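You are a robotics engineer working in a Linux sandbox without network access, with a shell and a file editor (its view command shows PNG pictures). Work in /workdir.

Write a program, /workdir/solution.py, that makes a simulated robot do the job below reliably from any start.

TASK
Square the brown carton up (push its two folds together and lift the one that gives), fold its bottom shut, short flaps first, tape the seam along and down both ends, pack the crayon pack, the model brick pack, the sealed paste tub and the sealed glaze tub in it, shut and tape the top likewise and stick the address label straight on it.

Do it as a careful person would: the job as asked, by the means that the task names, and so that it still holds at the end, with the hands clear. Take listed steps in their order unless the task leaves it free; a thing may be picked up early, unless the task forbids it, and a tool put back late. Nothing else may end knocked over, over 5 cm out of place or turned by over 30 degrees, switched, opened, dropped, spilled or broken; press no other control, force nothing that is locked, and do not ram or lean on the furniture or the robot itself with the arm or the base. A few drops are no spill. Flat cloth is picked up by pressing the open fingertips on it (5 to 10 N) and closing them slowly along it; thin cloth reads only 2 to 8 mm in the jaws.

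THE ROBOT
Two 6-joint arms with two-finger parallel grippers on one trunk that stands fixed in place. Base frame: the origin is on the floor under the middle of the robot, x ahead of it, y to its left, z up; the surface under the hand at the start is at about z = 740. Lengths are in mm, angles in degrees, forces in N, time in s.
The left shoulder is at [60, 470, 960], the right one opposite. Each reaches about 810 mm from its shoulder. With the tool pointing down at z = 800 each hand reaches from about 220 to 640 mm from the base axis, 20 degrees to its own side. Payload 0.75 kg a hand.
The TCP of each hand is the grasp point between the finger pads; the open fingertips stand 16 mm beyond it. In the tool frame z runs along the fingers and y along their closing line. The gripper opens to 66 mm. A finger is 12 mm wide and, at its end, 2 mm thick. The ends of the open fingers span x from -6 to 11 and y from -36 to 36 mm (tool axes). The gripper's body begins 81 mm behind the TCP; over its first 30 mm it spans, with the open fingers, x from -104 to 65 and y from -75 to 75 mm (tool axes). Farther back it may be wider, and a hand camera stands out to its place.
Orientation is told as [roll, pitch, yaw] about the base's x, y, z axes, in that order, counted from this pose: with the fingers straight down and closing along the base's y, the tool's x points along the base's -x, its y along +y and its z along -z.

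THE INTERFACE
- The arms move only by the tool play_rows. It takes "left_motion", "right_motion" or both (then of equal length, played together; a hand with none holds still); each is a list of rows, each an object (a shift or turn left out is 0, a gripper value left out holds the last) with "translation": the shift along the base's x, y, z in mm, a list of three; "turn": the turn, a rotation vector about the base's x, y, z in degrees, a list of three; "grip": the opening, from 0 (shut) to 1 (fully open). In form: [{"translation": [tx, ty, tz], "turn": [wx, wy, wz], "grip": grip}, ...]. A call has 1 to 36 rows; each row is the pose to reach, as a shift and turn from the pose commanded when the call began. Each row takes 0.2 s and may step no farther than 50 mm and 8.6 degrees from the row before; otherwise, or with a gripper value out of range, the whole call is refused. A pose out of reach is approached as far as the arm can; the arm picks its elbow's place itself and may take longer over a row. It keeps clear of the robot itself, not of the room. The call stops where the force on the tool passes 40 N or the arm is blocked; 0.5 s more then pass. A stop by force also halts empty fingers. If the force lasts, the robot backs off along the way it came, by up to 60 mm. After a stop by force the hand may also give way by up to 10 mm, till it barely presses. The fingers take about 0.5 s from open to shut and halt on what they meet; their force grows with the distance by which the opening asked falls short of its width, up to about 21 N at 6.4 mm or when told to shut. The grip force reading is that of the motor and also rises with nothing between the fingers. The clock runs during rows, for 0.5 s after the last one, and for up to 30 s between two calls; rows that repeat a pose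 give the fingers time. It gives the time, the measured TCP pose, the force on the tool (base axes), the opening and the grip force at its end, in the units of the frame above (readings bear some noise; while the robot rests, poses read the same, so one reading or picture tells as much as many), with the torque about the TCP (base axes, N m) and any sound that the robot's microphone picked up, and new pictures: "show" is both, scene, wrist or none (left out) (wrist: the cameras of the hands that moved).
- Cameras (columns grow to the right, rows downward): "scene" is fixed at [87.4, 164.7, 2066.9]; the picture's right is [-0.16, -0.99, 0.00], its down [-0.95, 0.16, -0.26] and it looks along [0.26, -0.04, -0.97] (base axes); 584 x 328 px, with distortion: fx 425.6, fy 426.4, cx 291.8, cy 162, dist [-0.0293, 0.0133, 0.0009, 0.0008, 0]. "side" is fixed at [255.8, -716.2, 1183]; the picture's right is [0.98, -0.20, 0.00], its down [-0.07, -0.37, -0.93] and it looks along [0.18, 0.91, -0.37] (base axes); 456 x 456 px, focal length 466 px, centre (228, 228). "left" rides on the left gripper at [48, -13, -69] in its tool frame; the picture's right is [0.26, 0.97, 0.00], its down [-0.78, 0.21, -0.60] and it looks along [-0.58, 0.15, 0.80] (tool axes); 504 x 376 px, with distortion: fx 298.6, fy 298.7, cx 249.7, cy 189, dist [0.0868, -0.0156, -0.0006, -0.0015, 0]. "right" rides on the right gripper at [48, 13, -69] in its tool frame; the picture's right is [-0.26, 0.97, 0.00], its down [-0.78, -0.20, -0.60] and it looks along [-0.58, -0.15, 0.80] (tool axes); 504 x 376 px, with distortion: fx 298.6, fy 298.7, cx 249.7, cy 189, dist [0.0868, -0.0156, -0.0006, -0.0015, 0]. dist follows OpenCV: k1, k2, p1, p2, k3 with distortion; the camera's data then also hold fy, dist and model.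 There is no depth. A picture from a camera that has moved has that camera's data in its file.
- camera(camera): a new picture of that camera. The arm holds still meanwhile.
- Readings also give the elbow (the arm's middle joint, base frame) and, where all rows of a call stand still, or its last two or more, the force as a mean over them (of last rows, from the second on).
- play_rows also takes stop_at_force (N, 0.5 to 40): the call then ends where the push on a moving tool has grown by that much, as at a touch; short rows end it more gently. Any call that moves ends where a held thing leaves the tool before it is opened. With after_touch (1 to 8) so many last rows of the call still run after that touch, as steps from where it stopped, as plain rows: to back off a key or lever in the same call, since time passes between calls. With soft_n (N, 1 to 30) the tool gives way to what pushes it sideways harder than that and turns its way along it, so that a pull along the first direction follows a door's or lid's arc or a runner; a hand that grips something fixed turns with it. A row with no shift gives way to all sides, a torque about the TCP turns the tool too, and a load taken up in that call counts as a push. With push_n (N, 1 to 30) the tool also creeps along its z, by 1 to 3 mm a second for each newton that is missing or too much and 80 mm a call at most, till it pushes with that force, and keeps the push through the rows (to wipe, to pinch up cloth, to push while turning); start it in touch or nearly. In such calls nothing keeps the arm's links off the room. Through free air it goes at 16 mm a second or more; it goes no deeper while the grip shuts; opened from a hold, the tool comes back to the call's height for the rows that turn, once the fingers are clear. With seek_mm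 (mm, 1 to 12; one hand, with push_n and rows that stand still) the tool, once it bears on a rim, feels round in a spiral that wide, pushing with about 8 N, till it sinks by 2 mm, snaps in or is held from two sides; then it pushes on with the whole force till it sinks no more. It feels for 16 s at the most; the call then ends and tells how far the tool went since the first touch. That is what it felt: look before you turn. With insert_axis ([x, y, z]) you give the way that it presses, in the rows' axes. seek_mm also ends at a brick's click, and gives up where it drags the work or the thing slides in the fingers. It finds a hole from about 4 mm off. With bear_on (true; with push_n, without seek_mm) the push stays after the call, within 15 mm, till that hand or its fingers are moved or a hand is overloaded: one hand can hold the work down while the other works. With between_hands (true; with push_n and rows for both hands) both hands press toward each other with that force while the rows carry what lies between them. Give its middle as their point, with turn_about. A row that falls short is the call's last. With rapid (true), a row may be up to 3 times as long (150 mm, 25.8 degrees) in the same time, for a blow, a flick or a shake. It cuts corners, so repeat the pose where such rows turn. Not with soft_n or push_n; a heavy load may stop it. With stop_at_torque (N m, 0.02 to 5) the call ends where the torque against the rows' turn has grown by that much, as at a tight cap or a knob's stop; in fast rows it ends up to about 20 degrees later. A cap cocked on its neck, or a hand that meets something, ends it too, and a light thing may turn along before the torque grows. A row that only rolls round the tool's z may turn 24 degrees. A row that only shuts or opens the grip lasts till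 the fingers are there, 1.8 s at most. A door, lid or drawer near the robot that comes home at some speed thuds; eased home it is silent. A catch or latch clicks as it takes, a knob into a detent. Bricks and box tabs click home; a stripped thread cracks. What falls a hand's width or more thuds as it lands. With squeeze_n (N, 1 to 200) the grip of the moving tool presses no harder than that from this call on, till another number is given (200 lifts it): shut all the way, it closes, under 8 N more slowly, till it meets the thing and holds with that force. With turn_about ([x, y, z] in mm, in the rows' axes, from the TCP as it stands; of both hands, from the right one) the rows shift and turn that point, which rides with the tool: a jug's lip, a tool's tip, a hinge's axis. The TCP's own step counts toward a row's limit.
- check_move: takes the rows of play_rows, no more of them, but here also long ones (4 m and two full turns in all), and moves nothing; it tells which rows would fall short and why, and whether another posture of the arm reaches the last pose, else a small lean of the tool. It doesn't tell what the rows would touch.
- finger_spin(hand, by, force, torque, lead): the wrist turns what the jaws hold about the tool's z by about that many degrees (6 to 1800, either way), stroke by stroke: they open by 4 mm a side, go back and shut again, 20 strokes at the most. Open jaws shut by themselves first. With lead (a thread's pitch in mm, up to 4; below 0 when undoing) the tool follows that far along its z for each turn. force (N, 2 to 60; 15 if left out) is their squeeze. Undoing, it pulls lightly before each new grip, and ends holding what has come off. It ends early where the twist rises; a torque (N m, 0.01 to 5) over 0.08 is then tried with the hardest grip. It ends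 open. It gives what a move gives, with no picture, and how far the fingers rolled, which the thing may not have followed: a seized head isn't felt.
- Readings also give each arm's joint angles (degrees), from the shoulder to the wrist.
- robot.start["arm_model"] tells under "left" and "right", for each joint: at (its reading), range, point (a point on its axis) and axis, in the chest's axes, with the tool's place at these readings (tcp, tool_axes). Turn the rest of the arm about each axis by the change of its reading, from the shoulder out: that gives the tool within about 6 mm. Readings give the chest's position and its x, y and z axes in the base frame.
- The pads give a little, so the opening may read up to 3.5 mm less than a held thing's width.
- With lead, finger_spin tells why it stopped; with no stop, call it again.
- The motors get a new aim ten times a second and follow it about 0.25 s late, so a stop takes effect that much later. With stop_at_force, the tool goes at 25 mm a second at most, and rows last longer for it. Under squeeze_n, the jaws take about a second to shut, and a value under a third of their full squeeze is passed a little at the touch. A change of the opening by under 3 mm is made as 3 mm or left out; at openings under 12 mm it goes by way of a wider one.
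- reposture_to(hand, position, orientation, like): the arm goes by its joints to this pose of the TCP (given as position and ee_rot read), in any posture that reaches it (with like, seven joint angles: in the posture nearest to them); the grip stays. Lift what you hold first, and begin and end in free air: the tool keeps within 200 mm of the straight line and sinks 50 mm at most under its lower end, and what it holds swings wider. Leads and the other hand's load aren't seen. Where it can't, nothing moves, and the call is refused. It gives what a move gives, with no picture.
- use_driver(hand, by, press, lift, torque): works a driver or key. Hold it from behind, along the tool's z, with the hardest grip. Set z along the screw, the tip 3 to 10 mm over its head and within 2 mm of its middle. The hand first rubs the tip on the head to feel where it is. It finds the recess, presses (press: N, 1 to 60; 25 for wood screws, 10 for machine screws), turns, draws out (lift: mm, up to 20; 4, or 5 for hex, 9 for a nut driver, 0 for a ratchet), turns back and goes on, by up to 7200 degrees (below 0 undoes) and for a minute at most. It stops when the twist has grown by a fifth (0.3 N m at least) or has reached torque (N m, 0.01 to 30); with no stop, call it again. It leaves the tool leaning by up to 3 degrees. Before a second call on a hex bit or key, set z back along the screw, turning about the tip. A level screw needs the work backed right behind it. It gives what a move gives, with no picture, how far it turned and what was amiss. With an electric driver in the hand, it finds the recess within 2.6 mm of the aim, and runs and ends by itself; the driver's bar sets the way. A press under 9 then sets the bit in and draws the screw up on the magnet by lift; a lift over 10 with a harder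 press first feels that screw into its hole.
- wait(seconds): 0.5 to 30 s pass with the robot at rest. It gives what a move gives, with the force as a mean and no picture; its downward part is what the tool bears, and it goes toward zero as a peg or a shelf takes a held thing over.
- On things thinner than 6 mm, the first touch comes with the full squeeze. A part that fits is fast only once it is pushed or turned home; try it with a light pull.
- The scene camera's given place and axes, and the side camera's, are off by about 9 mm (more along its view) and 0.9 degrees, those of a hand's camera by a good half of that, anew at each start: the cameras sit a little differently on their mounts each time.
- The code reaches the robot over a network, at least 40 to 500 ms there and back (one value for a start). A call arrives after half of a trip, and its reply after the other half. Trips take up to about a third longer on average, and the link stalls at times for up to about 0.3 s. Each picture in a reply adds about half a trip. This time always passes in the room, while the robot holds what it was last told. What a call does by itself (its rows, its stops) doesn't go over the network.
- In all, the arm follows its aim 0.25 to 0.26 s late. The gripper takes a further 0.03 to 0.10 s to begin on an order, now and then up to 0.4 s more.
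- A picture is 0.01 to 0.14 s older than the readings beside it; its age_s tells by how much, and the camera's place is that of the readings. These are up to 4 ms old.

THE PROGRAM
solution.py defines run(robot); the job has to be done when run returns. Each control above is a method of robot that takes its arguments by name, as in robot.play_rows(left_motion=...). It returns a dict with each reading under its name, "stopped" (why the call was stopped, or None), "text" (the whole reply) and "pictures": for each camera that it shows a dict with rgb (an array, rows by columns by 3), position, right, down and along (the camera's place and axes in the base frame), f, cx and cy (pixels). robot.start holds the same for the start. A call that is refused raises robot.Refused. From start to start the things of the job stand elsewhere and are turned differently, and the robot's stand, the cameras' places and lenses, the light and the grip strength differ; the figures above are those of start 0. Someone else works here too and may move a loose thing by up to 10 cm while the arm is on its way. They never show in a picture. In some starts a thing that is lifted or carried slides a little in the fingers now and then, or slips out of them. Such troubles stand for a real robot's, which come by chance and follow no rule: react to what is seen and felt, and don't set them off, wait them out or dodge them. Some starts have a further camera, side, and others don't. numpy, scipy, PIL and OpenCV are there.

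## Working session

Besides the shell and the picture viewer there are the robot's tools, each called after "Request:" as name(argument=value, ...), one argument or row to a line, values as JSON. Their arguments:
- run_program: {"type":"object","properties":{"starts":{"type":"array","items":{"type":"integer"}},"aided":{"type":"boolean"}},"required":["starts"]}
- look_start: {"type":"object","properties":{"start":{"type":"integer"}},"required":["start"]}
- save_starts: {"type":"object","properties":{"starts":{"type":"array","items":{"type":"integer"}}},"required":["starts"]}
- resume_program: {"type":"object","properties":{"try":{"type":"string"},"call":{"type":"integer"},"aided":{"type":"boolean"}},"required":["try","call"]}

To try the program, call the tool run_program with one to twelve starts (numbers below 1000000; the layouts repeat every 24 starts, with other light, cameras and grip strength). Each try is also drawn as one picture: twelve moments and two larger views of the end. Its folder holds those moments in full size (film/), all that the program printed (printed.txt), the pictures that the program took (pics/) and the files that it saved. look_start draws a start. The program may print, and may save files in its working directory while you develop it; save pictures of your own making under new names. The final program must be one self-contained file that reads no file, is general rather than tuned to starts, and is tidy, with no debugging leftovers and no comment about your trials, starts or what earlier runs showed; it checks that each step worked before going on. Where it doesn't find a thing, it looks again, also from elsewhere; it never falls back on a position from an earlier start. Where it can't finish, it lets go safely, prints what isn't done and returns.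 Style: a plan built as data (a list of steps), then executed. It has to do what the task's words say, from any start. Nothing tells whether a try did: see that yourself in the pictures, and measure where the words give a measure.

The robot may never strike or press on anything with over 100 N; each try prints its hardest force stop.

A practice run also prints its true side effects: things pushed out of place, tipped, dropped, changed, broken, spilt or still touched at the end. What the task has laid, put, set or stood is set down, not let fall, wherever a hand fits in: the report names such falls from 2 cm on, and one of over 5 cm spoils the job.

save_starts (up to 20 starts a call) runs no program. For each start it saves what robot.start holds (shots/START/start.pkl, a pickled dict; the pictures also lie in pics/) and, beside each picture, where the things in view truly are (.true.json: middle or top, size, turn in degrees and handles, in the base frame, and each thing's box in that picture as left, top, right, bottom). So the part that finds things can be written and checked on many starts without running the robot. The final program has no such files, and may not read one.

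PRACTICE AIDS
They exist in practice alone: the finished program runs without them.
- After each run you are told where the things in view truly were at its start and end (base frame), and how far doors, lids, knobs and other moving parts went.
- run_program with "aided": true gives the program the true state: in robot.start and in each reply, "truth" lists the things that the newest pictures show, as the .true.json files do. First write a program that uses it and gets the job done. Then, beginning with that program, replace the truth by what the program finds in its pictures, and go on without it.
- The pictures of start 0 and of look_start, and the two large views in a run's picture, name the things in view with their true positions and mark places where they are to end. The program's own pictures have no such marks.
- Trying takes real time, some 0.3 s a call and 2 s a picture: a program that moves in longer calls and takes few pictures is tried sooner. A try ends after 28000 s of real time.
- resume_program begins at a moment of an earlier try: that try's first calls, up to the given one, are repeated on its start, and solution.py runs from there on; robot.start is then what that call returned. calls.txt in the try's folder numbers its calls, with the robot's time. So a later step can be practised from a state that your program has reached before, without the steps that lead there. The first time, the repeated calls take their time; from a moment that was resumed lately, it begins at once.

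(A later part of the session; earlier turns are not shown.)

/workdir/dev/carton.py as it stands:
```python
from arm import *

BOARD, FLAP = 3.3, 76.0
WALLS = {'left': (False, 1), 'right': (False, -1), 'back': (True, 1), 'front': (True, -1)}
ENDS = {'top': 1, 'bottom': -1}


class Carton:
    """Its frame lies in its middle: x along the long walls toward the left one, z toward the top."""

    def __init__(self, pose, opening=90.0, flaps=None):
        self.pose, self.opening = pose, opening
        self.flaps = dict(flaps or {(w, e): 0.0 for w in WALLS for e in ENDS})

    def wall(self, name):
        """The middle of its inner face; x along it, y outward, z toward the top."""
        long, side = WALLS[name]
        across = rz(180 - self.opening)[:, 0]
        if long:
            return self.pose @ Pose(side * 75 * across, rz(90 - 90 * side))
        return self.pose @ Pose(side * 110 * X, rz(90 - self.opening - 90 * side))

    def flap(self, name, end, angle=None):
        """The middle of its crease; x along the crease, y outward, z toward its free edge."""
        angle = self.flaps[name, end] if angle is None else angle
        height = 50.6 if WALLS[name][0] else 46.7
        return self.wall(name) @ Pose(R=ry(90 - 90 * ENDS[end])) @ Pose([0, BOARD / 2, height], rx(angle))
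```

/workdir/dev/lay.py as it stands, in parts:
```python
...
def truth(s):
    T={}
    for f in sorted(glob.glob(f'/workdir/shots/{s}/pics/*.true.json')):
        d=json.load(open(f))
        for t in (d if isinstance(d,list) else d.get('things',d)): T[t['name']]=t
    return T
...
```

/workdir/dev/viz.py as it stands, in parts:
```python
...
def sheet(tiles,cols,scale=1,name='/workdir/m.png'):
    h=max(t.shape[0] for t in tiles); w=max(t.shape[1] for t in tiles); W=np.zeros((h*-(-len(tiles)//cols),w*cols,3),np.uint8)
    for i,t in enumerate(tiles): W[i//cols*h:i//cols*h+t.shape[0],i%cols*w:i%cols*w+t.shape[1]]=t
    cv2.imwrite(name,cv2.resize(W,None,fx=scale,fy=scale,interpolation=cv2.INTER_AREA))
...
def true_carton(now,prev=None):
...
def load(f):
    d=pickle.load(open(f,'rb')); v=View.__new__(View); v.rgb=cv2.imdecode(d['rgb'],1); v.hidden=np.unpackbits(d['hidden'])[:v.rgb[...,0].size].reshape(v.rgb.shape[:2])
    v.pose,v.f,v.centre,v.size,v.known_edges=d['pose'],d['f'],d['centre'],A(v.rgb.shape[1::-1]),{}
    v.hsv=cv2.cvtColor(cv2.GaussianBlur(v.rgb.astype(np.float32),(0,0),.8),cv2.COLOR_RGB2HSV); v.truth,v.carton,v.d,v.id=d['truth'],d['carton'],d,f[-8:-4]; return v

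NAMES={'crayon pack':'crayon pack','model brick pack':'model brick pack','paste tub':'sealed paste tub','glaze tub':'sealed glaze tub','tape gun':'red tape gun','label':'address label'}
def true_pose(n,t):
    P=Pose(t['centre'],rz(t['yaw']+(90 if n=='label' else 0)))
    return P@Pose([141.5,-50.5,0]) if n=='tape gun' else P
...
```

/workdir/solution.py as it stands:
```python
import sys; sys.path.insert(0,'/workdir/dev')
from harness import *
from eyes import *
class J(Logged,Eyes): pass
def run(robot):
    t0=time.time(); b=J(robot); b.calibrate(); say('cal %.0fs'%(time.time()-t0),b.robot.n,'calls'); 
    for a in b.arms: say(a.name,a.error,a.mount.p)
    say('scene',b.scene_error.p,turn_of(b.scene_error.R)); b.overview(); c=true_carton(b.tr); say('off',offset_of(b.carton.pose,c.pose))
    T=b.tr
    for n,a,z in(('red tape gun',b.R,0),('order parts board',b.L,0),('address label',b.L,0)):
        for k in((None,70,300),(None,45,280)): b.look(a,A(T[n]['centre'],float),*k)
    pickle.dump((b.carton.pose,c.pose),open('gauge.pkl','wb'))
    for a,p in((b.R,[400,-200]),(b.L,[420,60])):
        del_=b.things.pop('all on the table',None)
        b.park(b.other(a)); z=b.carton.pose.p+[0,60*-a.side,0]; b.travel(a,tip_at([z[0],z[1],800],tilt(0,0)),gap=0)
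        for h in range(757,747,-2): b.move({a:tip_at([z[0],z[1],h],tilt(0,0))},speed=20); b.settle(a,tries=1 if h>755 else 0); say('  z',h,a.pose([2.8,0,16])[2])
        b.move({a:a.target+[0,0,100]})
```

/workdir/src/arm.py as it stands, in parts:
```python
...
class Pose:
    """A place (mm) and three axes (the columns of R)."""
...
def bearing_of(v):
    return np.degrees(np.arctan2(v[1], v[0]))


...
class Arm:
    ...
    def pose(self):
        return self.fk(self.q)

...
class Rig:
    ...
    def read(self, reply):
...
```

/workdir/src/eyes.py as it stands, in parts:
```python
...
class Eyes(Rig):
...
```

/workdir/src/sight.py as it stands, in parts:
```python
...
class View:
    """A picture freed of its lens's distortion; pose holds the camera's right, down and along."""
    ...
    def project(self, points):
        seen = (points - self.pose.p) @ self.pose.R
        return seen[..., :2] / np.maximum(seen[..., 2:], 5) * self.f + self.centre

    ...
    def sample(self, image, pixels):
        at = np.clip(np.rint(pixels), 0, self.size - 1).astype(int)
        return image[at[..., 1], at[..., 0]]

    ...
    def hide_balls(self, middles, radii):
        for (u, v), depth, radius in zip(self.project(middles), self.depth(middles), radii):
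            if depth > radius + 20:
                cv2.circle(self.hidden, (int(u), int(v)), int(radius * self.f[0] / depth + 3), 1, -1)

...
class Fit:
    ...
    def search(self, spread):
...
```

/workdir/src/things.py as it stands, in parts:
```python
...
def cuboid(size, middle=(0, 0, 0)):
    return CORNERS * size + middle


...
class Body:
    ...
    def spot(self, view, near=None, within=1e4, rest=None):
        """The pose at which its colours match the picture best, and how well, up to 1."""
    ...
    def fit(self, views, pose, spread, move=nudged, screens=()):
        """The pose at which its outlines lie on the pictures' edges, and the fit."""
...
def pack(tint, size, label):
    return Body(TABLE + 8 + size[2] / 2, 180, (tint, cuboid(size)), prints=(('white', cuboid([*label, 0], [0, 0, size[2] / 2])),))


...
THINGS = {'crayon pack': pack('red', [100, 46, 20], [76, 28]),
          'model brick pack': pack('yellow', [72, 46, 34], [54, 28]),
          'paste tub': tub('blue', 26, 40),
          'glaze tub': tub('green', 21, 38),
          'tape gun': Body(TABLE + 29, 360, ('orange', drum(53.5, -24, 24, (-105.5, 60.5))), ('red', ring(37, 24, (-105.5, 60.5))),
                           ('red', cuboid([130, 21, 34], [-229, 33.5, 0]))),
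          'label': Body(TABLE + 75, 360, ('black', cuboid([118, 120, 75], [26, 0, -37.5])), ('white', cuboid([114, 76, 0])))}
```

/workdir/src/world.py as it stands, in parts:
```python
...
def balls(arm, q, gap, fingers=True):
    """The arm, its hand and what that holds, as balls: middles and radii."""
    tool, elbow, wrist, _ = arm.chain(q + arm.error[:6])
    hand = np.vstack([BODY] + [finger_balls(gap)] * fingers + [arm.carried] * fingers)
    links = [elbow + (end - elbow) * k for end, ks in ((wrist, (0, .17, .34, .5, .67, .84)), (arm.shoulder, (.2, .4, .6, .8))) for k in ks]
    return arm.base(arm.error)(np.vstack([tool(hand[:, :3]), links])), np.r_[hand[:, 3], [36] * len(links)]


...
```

View /workdir/m.png

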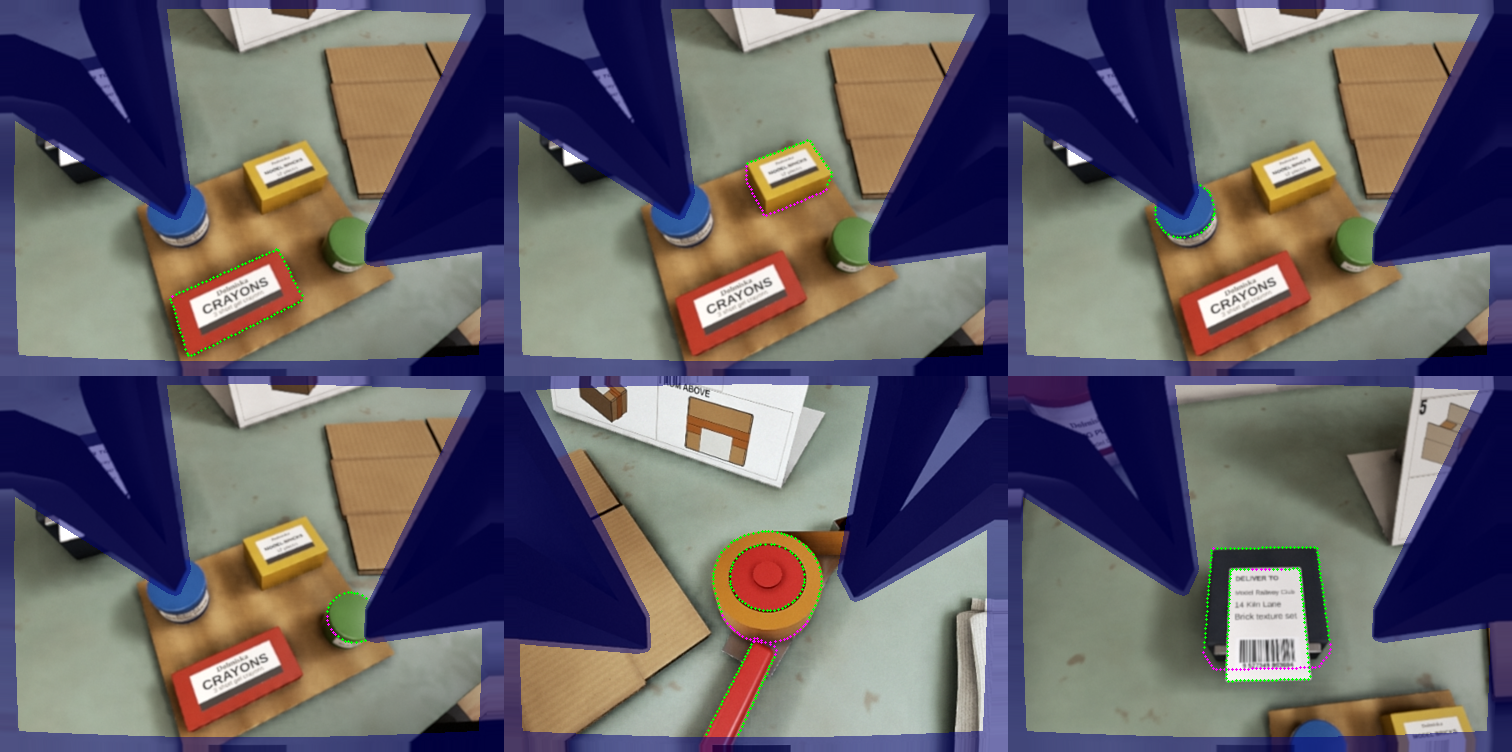

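```bash
cd /workdir; python3 - <<'E'
s=open('src/things.py').read()
s=s.replace('''    return Body(TABLE + 8 + size[2] / 2, 180, (tint, cuboid(size)), prints=(('white', cuboid([*label, 0], [0, 0, size[2] / 2])),))''','''    top = size[2] / 2 * Z
    return Body(TABLE + 8 + top[2], 180, (tint, cuboid(size)), (tint, cuboid([*size[:2], 0], top)), prints=(('white', cuboid([*label, 0], top)),))''')
s=s.replace("('black', cuboid([118, 120, 75], [26, 0, -37.5]))","('black', cuboid([110, 120, 70], [30, 0, -36]))")
open('src/things.py','w').write(s)
E
cat dev/lay.py | head -30; cat > tmp/t5.py <<'E'
import sys; sys.path.insert(0,'/workdir/dev')
from viz import *
import json
from eyes import *
out={}
for s in range(24):
    st=pickle.load(open(f'/workdir/shots/{s}/start.pkl','rb')); p=st['pictures']['scene']
    v=View(p,Pose(p['position'],np.column_stack([p[k] for k in('right','down','along')])))
    T={}
    for f in glob.glob(f'/workdir/shots/{s}/pics/*.true.json'):
        d=json.load(open(f)); d=d if isinstance(d,list) else d.get('things',d); T.update({t['name']:t for t in d})
    c=true_carton(T)
    # correct the scene camera by the items
    P={n:true_pose(n,T[NAMES[n]]) for n in THINGS if NAMES[n] in T}
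    g,sc=THINGS['tape gun'].spot(v); g=THINGS['tape gun'].fit([v],g,[5,5,5])[0]
    l,_=THINGS['label'].spot(v,P['label'].p,60); l=THINGS['label'].fit([v],l,[5,5,4])[0]; g=g+(P['label'].p-l.p)
    b=T['order parts board']; f=T['label feeder']; lf=next((t for n,t in T.items() if 'leaflet' in n),None)
    print('%2d'%s,'carton',c.pose.p[:2].round(),'%3.0f'%(bearing_of(c.pose.R[:,2])),'roll',g([-105.5,60.5,0])[:2].round(),'%3.0f %.2f'%(bearing_of(g.R[:,0]),sc),'board',b['centre'][:2],b['yaw']+90,'feeder',f['centre'][:2],f['yaw']+90,'leaf',lf and (lf['centre'][:2],lf['yaw']))
    P['tape gun']=g; out[s]=dict(carton=c,things=P,board=b,score=sc)
pickle.dump(out,open('/workdir/tmp/layouts.pkl','wb'))
E
python3 tmp/t5.py
```

```text
import json,glob,numpy as np,cv2
def truth(s):
    T={}
    for f in sorted(glob.glob(f'/workdir/shots/{s}/pics/*.true.json')):
        d=json.load(open(f))
        for t in (d if isinstance(d,list) else d.get('things',d)): T[t['name']]=t
    return T
def rect(c,size,yaw):
    a=np.radians(yaw);u=np.array([np.cos(a),np.sin(a)]);v=np.array([-u[1],u[0]])
    return np.array([np.array(c[:2])+u*size[0]/2*i+v*size[1]/2*j for i,j in((1,1),(1,-1),(-1,-1),(-1,1))])
if __name__=='__main__':
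    W=np.full((6*230,4*340,3),255,np.uint8); names=set()
    for s in range(24):
        T=truth(s); im=np.full((230,340,3),255,np.uint8); k=.28
        P=lambda p:np.int32(np.c_[170-np.atleast_2d(p)[:,1]*k,230-(np.atleast_2d(p)[:,0]-50)*k])
        for n,t in T.items():
            names.add(n)
            if n=='brown carton inside':
                a=np.radians(t['yaw']);u=np.array([np.cos(a),np.sin(a)]);v=np.array([-u[1],u[0]])
                c=np.array(t['top'][:2])+u*75+v*45
                cv2.polylines(im,[P(rect(c,(370,253),t['yaw']))],True,(0,100,180),1)
            elif 'size' in t and 'centre' in t and 'brown' not in n:
                cv2.polylines(im,[P(rect(t['centre'],t['size'],t['yaw']))],True,(0,0,255) if 'gun' in n else (0,0,0),1)
        for y in(470,-470): cv2.circle(im,tuple(P([60,y])[0]),4,(255,0,0),-1)
        cv2.putText(im,str(s),(3,15),0,.5,(0,0,0)); cv2.rectangle(im,(0,0),(339,229),(200,200,200))
        W[s//4*230:s//4*230+230,s%4*340:s%4*340+340]=im
        g=T.get('red tape gun'); i=T.get('brown carton inside'); lf=[t for n,t in T.items() if 'leaf' in n or 'guide' in n or 'card' in n or 'sheet' in n]
        print(s,i and (i['top'][:2],i['yaw']),g and (g['centre'][:2],g['yaw']),[(t['centre'][:2],t['yaw']) for t in lf])
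    print(names); cv2.imwrite('/workdir/m.png',W)
 0 carton [367. -51.] -29 roll [ 464. -309.]  -4 0.61 board [361.0, 288.0] -7.0 feeder [558.0, 357.0] -11.0 leaf None
 1 carton [ 435. -109.]   5 roll [ 467. -359.] -129 0.58 board [355.0, 343.0] -8.0 feeder [547.0, 246.0] 8.0 leaf None
 2 carton [ 506. -125.]  10 roll [ 578. -423.]  -4 0.81 board [471.0, 260.0] -8.0 feeder [658.0, 282.0] 9.0 leaf None
 3 carton [ 506. -108.]   4 roll [ 542. -394.]   6 0.63 board [448.0, 232.0] -2.0 feeder [653.0, 307.0] -20.0 leaf None
 4 carton [ 482. -126.]  -5 roll [ 608. -390.]  -5 0.82 board [448.0, 224.0] -5.0 feeder [637.0, 310.0] 17.0 leaf None
 5 carton [ 364. -127.]  14 roll [ 502. -348.]  19 0.29 board [345.0, 252.0] -1.0 feeder [524.0, 278.0] 0.0 leaf None
 6 carton [ 455. -100.] -15 roll [ 490. -405.]  12 0.81 board [381.0, 236.0] 181.0 feeder [595.0, 251.0] 18.0 leaf None
 7 carton [447. -66.]  -2 roll [ 564. -372.]  -9 0.70 board [374.0, 246.0] -3.0 feeder [601.0, 240.0] -22.0 leaf NoneTraceback (most recent call last):
  File "/workdir/tmp/t5.py", line 17, in <module>
    b=T['order parts board']; f=T['label feeder']; lf=next((t for n,t in T.items() if 'leaflet' in n),None)
      ~^^^^^^^^^^^^^^^^^^^^^
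KeyError: 'order parts board'
```

```bash
cd /workdir; cat > tmp/t5.py <<'E'
import sys; sys.path.insert(0,'/workdir/dev')
from viz import *
import json,lay
from eyes import *
out={}; tiles=[]
for s in range(24):
    st=pickle.load(open(f'/workdir/shots/{s}/start.pkl','rb')); p=st['pictures']['scene']
    v=View(p,Pose(p['position'],np.column_stack([p[k] for k in('right','down','along')])))
    class F: start=st
    b=Eyes(F)
    for a in b.arms: v.hide_balls(*balls(a,a.q,66))
    T=lay.truth(s); c=true_carton(T)
    P={n:true_pose(n,T[NAMES[n]]) for n in THINGS if NAMES[n] in T}
    off=[]
    for n in P:
        if n!='tape gun':
            l,sc=THINGS[n].spot(v,P[n].p,60)
            if sc>.5: off.append(P[n].p-l.p)
    off=np.median(off,0); v.pose=v.pose+off*[1,1,0]
    g,sc=THINGS['tape gun'].spot(v); g,f=THINGS['tape gun'].fit([v],g,[5,5,5]); P['tape gun']=g
    bd=T.get('order parts board',dict(centre=[0,0],yaw=0))
    ys=min(P[n].p[1]-THINGS[n].size[0]/2 for n in P if 'pack' in n or 'tub' in n)
    print('%2d'%s,'carton',c.pose.p[:2].round(),'%3.0f'%(bearing_of(c.pose.R[:,2])),'roll',g([-105.5,60.5,0])[:2].round(),'%3.0f %.2f'%(bearing_of(g.R[:,0]),sc),'board',bd['centre'][:2],bd['yaw']+90,'items y>',ys,'label',P['label'].p[:2],'%.0f'%bearing_of(P['label'].R[:,0]))
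    out[s]=dict(carton=c,things=P,board=bd,score=sc)
    G=np.stack(np.meshgrid(np.arange(950,130,-4.),np.arange(520,-640,-4.),[745],indexing='ij'),-1)[:,:,0]; im=np.ascontiguousarray(v.sample(v.rgb,v.project(G))[:,:,::-1])
    for x in(400,600,800): im[(950-x)//4]=im[(950-x)//4]//2
    for y in(200,0,-200,-400): im[:,(520-y)//4]=im[:,(520-y)//4]//2
    cv2.putText(im,str(s),(2,14),0,.5,(255,0,255),2); tiles.append(im)
pickle.dump(out,open('/workdir/tmp/layouts.pkl','wb')); sheet(tiles,6,.9)
E
python3 tmp/t5.py
```

```text
 0 carton [367. -51.] -29 roll [ 464. -307.]  -5 0.56 board [361.0, 288.0] -7.0 items y> 197.0 label [533. 363.] -11
 1 carton [ 435. -109.]   5 roll [ 467. -354.] -129 0.59 board [355.0, 343.0] -8.0 items y> 252.0 label [521. 242.] 8
 2 carton [ 506. -125.]  10 roll [ 579. -423.]  -4 0.81 board [471.0, 260.0] -8.0 items y> 168.0 label [633. 278.] 9
 3 carton [ 506. -108.]   4 roll [ 539. -394.]   6 0.62 board [448.0, 232.0] -2.0 items y> 144.0 label [628. 316.] -20
 4 carton [ 482. -126.]  -5 roll [ 606. -388.]  -5 0.82 board [448.0, 224.0] -5.0 items y> 135.0 label [612. 302.] 17
 5 carton [ 364. -127.]  14 roll [ 504. -345.]  19 0.28 board [345.0, 252.0] -1.0 items y> 164.0 label [498. 278.] 0
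 6 carton [ 455. -100.] -15 roll [ 493. -403.]  12 0.81 board [381.0, 236.0] 181.0 items y> 147.0 label [570. 243.] 18
 7 carton [447. -66.]  -2 roll [ 562. -370.]  -9 0.69 board [374.0, 246.0] -3.0 items y> 158.0 label [577. 250.] -22
 8 carton [464. -95.]  25 roll [ 421. -406.] 144 0.41 board [0, 0] 90 items y> 221.0 label [499. 320.] -11
 9 carton [510. -92.]   4 roll [ 595. -324.]  -5 0.59 board [429.0, 223.0] 192.0 items y> 129.0 label [599. 303.] 17
10 carton [509. -94.]   8 roll [ 523. -333.]   5 0.71 board [462.0, 218.0] 90.0 items y> 123.0 label [624. 297.] -2
11 carton [ 344. -103.]  -2 roll [ 506. -379.]  15 0.73 board [343.0, 267.0] -17.0 items y> 170.0 label [523. 280.] 13
12 carton [ 465. -102.]  15 roll [ 536. -334.] -10 0.53 board [362.0, 235.0] -2.0 items y> 147.0 label [575. 241.] -31
13 carton [376. -93.]  25 roll [ 487. -398.]   9 0.80 board [344.0, 232.0] 1.0 items y> 142.0 label [494. 231.] -6
14 carton [ 433. -117.]   7 roll [ 461. -379.]   1 0.82 board [334.0, 339.0] -11.0 items y> 245.0 label [497. 281.] -11
15 carton [ 472. -104.]  -1 roll [ 555. -380.]  16 0.73 board [425.0, 233.0] -9.0 items y> 141.0 label [614. 288.] -3
16 carton [416. -30.]  22 roll [ 460. -303.]  11 0.29 board [344.0, 306.0] 3.0 items y> 215.0 label [517. 331.] -18
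17 carton [395. -85.]   0 roll [415. 299.]  84 0.10 board [397.0, 307.0] 179.0 items y> 216.0 label [529. 245.] 0
18 carton [430. -98.] -10 roll [ 502. -379.]  56 0.51 board [0, 0] 90 items y> 214.0 label [529. 230.] -4
19 carton [ 477. -125.]   1 roll [ 532. -407.] -23 0.58 board [447.0, 248.0] 6.0 items y> 155.0 label [626. 292.] -8
20 carton [ 455. -113.] -22 roll [ 570. -390.] 120 0.59 board [453.0, 257.0] 258.0 items y> 175.0 label [629. 245.] 0
21 carton [ 450. -118.] -13 roll [ 586. -361.]  -6 0.70 board [469.0, 257.0] 3.0 items y> 165.0 label [632. 270.] -18
22 carton [395. -85.]  -0 roll [ 469. -380.]   1 0.71 board [350.0, 250.0] 0.0 items y> 161.0 label [529. 245.] 0
23 carton [395. -85.]  -0 roll [ 460. -386.]  56 0.33 board [350.0, 250.0] 0.0 items y> 161.0 label [529. 245.] 0
```

View /workdir/m.png

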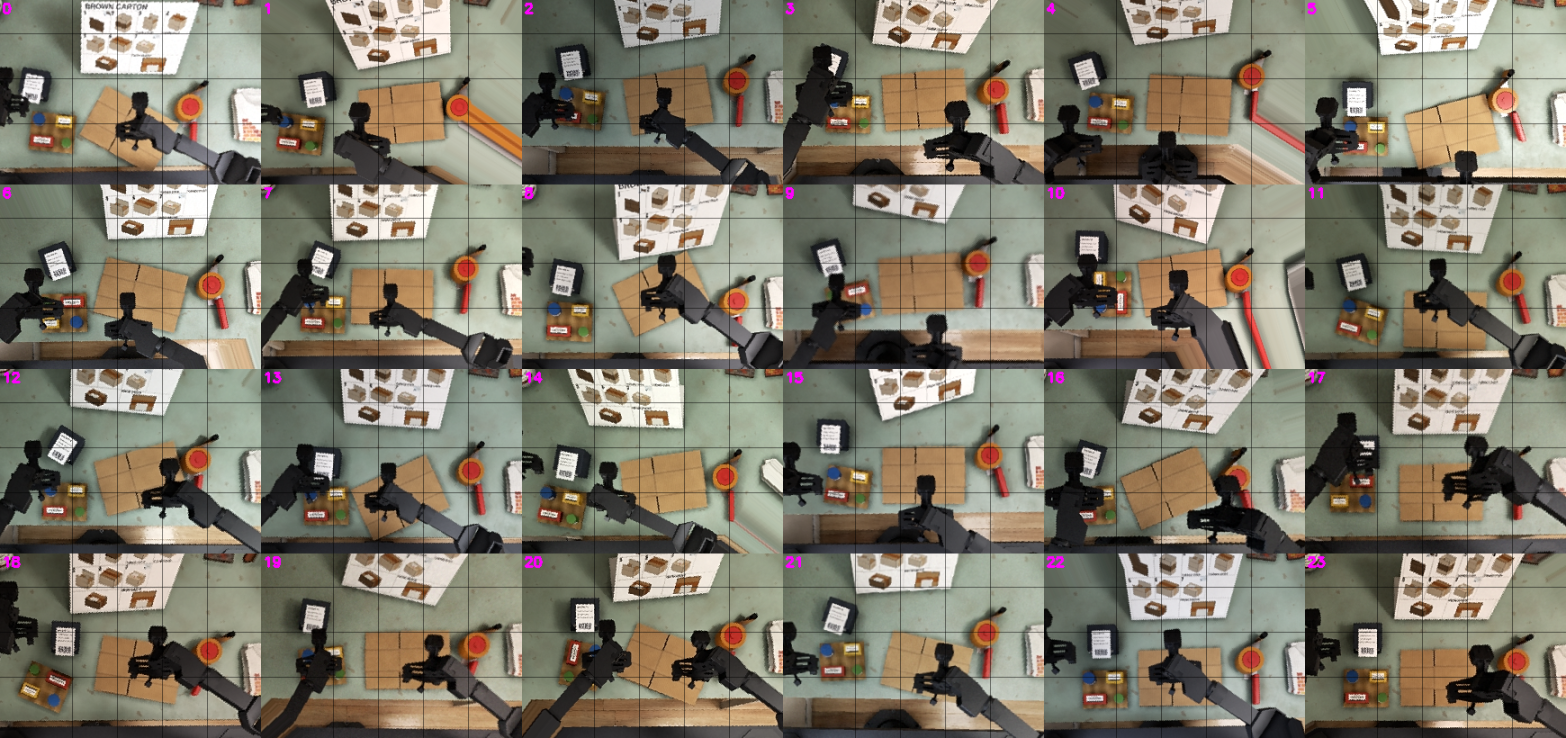

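```bash
cd /workdir
sed -n '40,43p;186p;424,436p' dev/dbg.py; for r in 061 062 067 068 069; do echo "== $r"; tail -n +3 runs/${r}_start22/solution.py | cut -c1-330; done
```

```text
def gunpose(p,az,lean):
    t=A([np.cos(np.radians(az)),np.sin(np.radians(az)),0]); c,s=np.cos(np.radians(lean)),np.sin(np.radians(lean))
    a=-Z*c-t*s; b=-t*c+Z*s
    return Pose(p,np.column_stack([a,b,np.cross(a,b)]))
GUN_BALLS=A([(0,0,z,14) for z in(-18,0,18)]+[(-14,22,z,9) for z in(-20,0,20)]+[(-45,12,0,30)]+[(-105.5+30*np.cos(a),60.5+30*np.sin(a),0,32) for a in np.arange(6)*np.pi/3]+[(a,33.5,0,19) for a in(-180,-215,-250,-280)],float)
def true_grip2(b):
    t=None
    for c in('side','scene'):
        b.cam(c); t=b.now.get('red tape gun')
        if t: break
    if t is None: return b.gg,b.gx
    piv=Pose([-184.5,33.5,0])
    G=lambda x:piv@Pose(R=rz(x[3]))@piv.inv()@Pose(GUN_GRIP.p+[x[1],0,x[2]],ry(x[0])@GUN_GRIP.R)
    def res(x):
        g=b.R.pose@G(x).inv(); return np.r_[g([-141.5,50.5,0])-t['centre'],g([-235.5,33.5,0])-t['handles'][0],2*(np.degrees(np.arccos(g.R[2,2]))-t['tilt'])]
    s=least_squares(res,np.zeros(4)); b.gg=G(s.x); b.gx=s.x; return b.gg,s.x
def tau6(b):
    R=b.R; return (R.solve(R.aim,R.q)[5]-R.q[5]+R.sag(R.q)[5])/GIVE[5]
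== 061
def run(robot):
    b=Dev(robot); b.box=stand(416,-127,90,24,True); b.fixed=fixed22(); L,R=b.arms; b.fixed['board']=Block(Pose([350,250,744]),[170,200,8]); b.box.flaps.update({('back','top'):90,('front','top'):90,('left','top'):90,('right','top'):90})
    hold_gun(b); b.sync(R,R.q); c=sq(b.ct('start','scene','side')); az=azim(c.pose.R[:,0]); t=c.pose.R[:,0]; n=np.cross(t,Z); mid=c.pose.p+Z*52.3
    g=true_grip(b); R.point=g.inv().p; P=lambda s,z,l:gunpose(mid+t*s+Z*z,az,l)@g; W=125.3; b.gx=np.zeros(4)
    def st(tag):
        s=b.sounds; gg,x=true_grip2(b) if hasattr(robot,'camera') else (g,0); p=(R.pose@g.inv()).p-mid; k=(R.pose@gg.inv()).p-mid
        say(tag,'s %.0f n %.0f z %.0f | %.0f %.0f'%(p@t,p@n,p[2],k@t,k[2]),'pry %.0f gap %.1f tau %.2f'%(b.gx[3],R.gap,tau6(b)),s.replace('heard: ',' '))
    b.move({R:[P(-170,-30,-45),P(-W-12,-56,-48)]}); b.settle(R); g=true_grip(b); R.point=g.inv().p; st('near')
    b.move({R:P(-W,-56,-48)},speed=15); st('touch')
    for f in(2,4,5,6,7):
        b.move({R:P(-W,-56,-48)},forces={R:t*f},hold=2); st('on%d'%f)
        if 'rip' in b.sounds: break
    for z,l in((-46,-50),(-36,-54),(-26,-58),(-16,-62),(-6,-66),(2,-68)): b.move({R:P(-W,z,l)},speed=20); st('z%d'%z)
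    for a,l,F in((30,-62,t*f),(60,-45,t*f*.7),(90,-25,t*3-Z*5)):
        u=np.radians(a); b.move({R:P(-113.3-12*np.cos(u),12*np.sin(u),l)},speed=15,forces={R:F}); st('e%d'%a)
    for s,l in((-100,-15),(-80,-10),(-60,-5),(-40,0),(-20,0)): b.move({R:P(s,12,l)},speed=25,forces={R:t*2-Z*12}); st('s%d'%s)
    b.cam('left','top'); b.cam('side','top')
== 062
def run(robot):
    b=Dev(robot); b.box=stand(416,-127,90,24,True); b.fixed=fixed22(); L,R=b.arms; b.fixed['board']=Block(Pose([350,250,744]),[170,200,8]); b.box.flaps.update({('back','top'):90,('front','top'):90,('left','top'):90,('right','top'):90})
    hold_gun(b); c=sq(b.ct('start','scene','side')); az=azim(c.pose.R[:,0]); t=c.pose.R[:,0]; n=np.cross(t,Z); mid=c.pose.p+Z*52.3
    g=true_grip(b); R.point=g.inv().p; P=lambda s,z,l:gunpose(mid+t*s+Z*z,az,l)@g; W=125.3; b.gx=np.zeros(4)
    R.force=-Z*12; b.sync(R,R.ik(P(-16,12,0),R.q)); L.force=-Z*20; b.sync(L,L.q)
    H2=lambda z,back=0:tipat(mid+t*55+n*56+Z*z,tilt(-106,62,0),7.7)@Pose([0,0,-back])
    def st(tag):
        s=b.sounds; gg,x=true_grip2(b) if hasattr(robot,'camera') else (g,0); p=(R.pose@g.inv()).p-mid; G=R.pose@gg.inv(); k=G.p-mid
        say(tag,'s %.0f n %.0f z %.0f | %.0f %.0f lean %.0f'%(p@t,p@n,p[2],k@t,k[2],np.degrees(np.arctan2(-G.R[:,0]@t,-G.R[2,0]))),'pry %.0f gap %.1f tau %.2f'%(b.gx[3],R.gap,tau6(b) if hasattr(robot,'camera') else 0),s.replace('heard: ',' ')); return p@t
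    b.move({L:L.target+(Z*40+t*10)},speed=40,forces={L:0*Z}); b.fixed['lane']=Block(Pose(mid+t*250+Z*60,rz(az)),[400,70,320])
    b.travel(L,[H2(25,70),H2(0)],gap=0); del b.fixed['lane']; b.move({L:H2(12)}); b.settle(L); b.move({L:H2(0)},speed=20,forces={L:-Z*20}); b.ct('held2','side'); st('wait')
    for s,l,f in((20,8,12),(60,15,12),(90,28,11),(106,35,10)): b.move({R:P(s,12,l)},speed=25,forces={R:t*1-Z*f}); st('s%d'%s)
    for s in range(114,135,4):
        b.move({R:P(s,12,36)},speed=15)
        if st('edge')>=118: break
    for z,l,F in((3,45,-t*3-Z*3),(-8,55,-t*8),(-22,58,-t*9),(-40,58,-t*9),(-58,58,-t*9)): b.move({R:P(W,z,l)},speed=20,forces={R:F}); st('z%d'%z)
    b.ct('down','side','scene')
    for l in (52,47,42,37,32):
        b.move({R:P(W,-58,l)},speed=20,spin=8,forces={R:-t*7}); s=b.sounds; st('l%d'%l)
        if 'snap' in s: break
    b.move({R:P(W+20,-55,l)},speed=30,forces={R:0*t}); st('off')
    b.move({L:H2(25,60)},speed=40,forces={L:0*Z}); b.travel(L,tipat([480,420,950],tilt(-30,10,0)))
    b.move({R:[P(W+15,30,30),P(0,80,0)]},speed=60); st('clear'); R.point=A([2.8,0,16])
    G=Pose([562.5,-445.5,769])@g; b.travel(R,[G+[0,0,80],G+[0,0,5]]); b.move({R:G+[0,0,20]},speed=50); b.move({R:G},speed=20); R.load=None; R.carried=np.zeros((0,4)); b.grip({R:50}); b.move({R:R.target+[0,0,110]}); b.fixed['gun']=fixed22()['gun']
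    w=mid+t*113.3-Z*25; b.look(L,w,w+t*130+n*20+Z*125,"wall",gap=66); b.ct('taped','side','scene')
== 067
def run(robot):
    b=Dev(robot); b.box=stand(416,-127,90,24,True); b.fixed=fixed22(); L,R=b.arms; b.fixed['board']=Block(Pose([350,250,744]),[170,200,8]); b.box.flaps.update({('back','top'):90,('front','top'):90,('left','top'):90,('right','top'):90})
    hold_gun(b); c=sq(b.ct('start','side')); az=azim(c.pose.R[:,0]); t=c.pose.R[:,0]; n=np.cross(t,Z); mid=c.pose.p+Z*52.3
    g=true_grip(b); R.point=g.inv().p; W=125.3; b.gx=np.zeros(4)
    def P(s,z,l,st=0):
        G=gunpose(mid+t*s+Z*z,az,l); return Pose(G.p,turn(t*st)@G.R)@g
    R.force=-Z*7; b.sync(R,R.ik(P(108,12,34),R.q)); L.force=-Z*26; b.sync(L,L.q)
    H2=lambda z,back=0:tipat(mid+t*55+n*56+Z*z,tilt(-106,62,0),7.7)@Pose([0,0,-back])
    def st(tag):
        s=b.sounds; gg,x=true_grip2(b) if hasattr(robot,'camera') else (g,0); p=(R.pose@g.inv()).p-mid; G=R.pose@gg.inv(); k=G.p-mid
        say(tag,'s %.0f n %.0f z %.1f | %.0f %.1f lean %.0f'%(p@t,p@n,p[2],k@t,k[2],np.degrees(np.arctan2(-G.R[:,0]@t,-G.R[2,0]))),'pry %.0f gap %.1f tau %.2f'%(b.gx[3],R.gap,tau6(b) if hasattr(robot,'camera') else 0),s.replace('heard: ',' ')); return s
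    st('a'); b.move({R:P(120,8,36)},speed=15,forces={R:-Z*4}); st('b')
    for z,l,sr,f in((-1,45,0,1.5),(-2,62,0,2),(-4,78,0,3),(-6,78,0,7),(-20,78,2,7),(-38,77,5,7),(-55,76,7,7)): b.move({R:P(W,z,l,sr)},speed=20,spin=12,forces={R:-t*f}); st('z%d l%d'%(z,l))
    b.ct('down','side','scene')
    for l in (60,50,44,38,32,26):
        b.move({R:P(W+2,-55,l,max(0,l-50)*.25)},speed=20,spin=10,forces={R:-t*3})
        if 'snap' in st('l%d'%l): break
    b.move({R:P(W+25,-50,l)},speed=30,forces={R:0*t}); st('off')
    b.move({L:H2(25,60)},speed=40,forces={L:0*Z}); b.travel(L,tipat([480,420,950],tilt(-30,10,0)))
    b.move({R:[P(W+25,30,30),P(0,80,0)]},speed=60); st('clear'); R.point=A([2.8,0,16])
    G=Pose([562.5,-445.5,769])@g; b.travel(R,[G+[0,0,80],G+[0,0,5]]); b.move({R:G+[0,0,20]},speed=50); b.move({R:G},speed=20); R.load=None; R.carried=np.zeros((0,4)); b.grip({R:50}); b.move({R:R.target+[0,0,110]}); b.fixed['gun']=fixed22()['gun']
    w=mid+t*113.3-Z*25; b.look(L,w,w+t*130+n*20+Z*125,"wall",gap=66); b.ct('taped','side','scene')
== 068
def run(robot):
    b=Dev(robot); b.box=stand(416,-127,90,24,True); b.fixed=fixed22(); L,R=b.arms; b.fixed['board']=Block(Pose([350,250,744]),[170,200,8]); b.box.flaps.update({('back','top'):90,('front','top'):90,('left','top'):90,('right','top'):90})
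    b.sync(L,L.q); b.sync(R,R.q)
    def lab(tag,*cams):
        for c in cams: b.cam(c,tag)
        say(tag,b.sounds,'gap',L.gap,'tip',L.pose([2.8,0,16]),b.tr.get('address label'))
    H=lambda d,z=0,p=15:tipat([472+d,245,815+z],tilt(0,90-p,90))
    b.travel(L,[H(-40,5),H(17)],gap=30); b.move({L:H(-8)}); b.settle(L); lab('before','left')
    b.move({L:H(17)},speed=25); b.settle(L); b.grip({L:0},hold=4); lab('pinched','left','side')
    b.move({L:H(0,6)},speed=15); lab('p1','side'); b.move({L:H(-30,15)},speed=20); lab('p2','side'); b.move({L:H(-100,60)},speed=40); lab('p3','side','left')
    b.move({L:H(-100,150,25)},speed=40); lab('p4','side','left')
== 069
def run(robot):
    b=Dev(robot); b.box=stand(416,-127,90,24,True); b.fixed=fixed22(); L,R=b.arms; b.fixed['board']=Block(Pose([350,250,744]),[170,200,8]); b.box.flaps.update({('back','top'):90,('front','top'):90,('left','top'):90,('right','top'):90})
    b.sync(L,L.q); b.sync(R,R.q); c=sq(b.ct('start','side')); az=azim(c.pose.R[:,0]); t=c.pose.R[:,0]; n=np.cross(t,Z); mid=c.pose.p+Z*52.3
    def lab(tag,*cams,save=True):
        for c in cams: b.cam(c,tag if save else None)
        k=b.tr.get('address label')
        if k: d=k['centre']-mid; say(tag,b.sounds,'gap',L.gap,'tip s %.0f z %.1f'%((L.pose([2.8,0,16])-mid)@t,(L.pose([2.8,0,16])-mid)[2]),'label s %.0f n %.0f z %.0f yaw %.0f tilt %.0f'%(d@t,d@n,d[2],wrap(k['yaw']+90-az,180),k['tilt']),A(k['foot_top_z'])-mid[2])
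    N=-30
    H=lambda s,z,p=25:tipat(mid+t*s+n*N+Z*z,tilt(az+180,90-p,90))
    L.carried=A([(x,y,z,12) for x in(-26,2,30) for y,z in((0,30),(5,60),(14,90),(22,105))],float)
    b.travel(L,[H(18,110),H(40,3)]); L.carried=np.zeros((0,4)); b.settle(L); lab('above','side')
    for s,z in((18,62),(26,45),(36,25),(40,10),(40,4)): b.move({L:H(s,z)},speed=25); lab('z%d'%z,'side',save=z in(45,4))
    Q=lambda s,z:tipat(mid+t*s+n*N+Z*z,tilt(az-60,22,-60),7.7)
    Q=lambda s,z:tipat(mid+t*s+n*N+Z*z,tilt(az,22,0),7.7)
    b.travel(R,[Q(-42,50),Q(-42,0),Q(50,0)],gap=40); b.move({R:Q(-42,10)}); b.settle(R); lab('near','right')
    b.move({R:Q(-42,0)},speed=15); b.move({R:Q(-42,0)},forces={R:-Z*8},hold=2); lab('press','side','right')
    b.move({R:Q(-5,0)},speed=20); lab('wipe','side',save=False)
    b.move({L:H(40,4)+Z*3},grips={L:8},hold=3); lab('open','side',save=False)
    b.move({L:H(62,8)},speed=15); lab('out1','side','right');  b.move({L:H(110,12)},speed=30); lab('out2','side','right')
    b.move({L:H(170,60)},speed=60); b.move({R:Q(50,0)},speed=20); lab('wiped','side',save=False); b.move({R:Q(50,60)},forces={R:0*Z}); b.move({R:Q(-20,110)}); lab('end','side','right')
```

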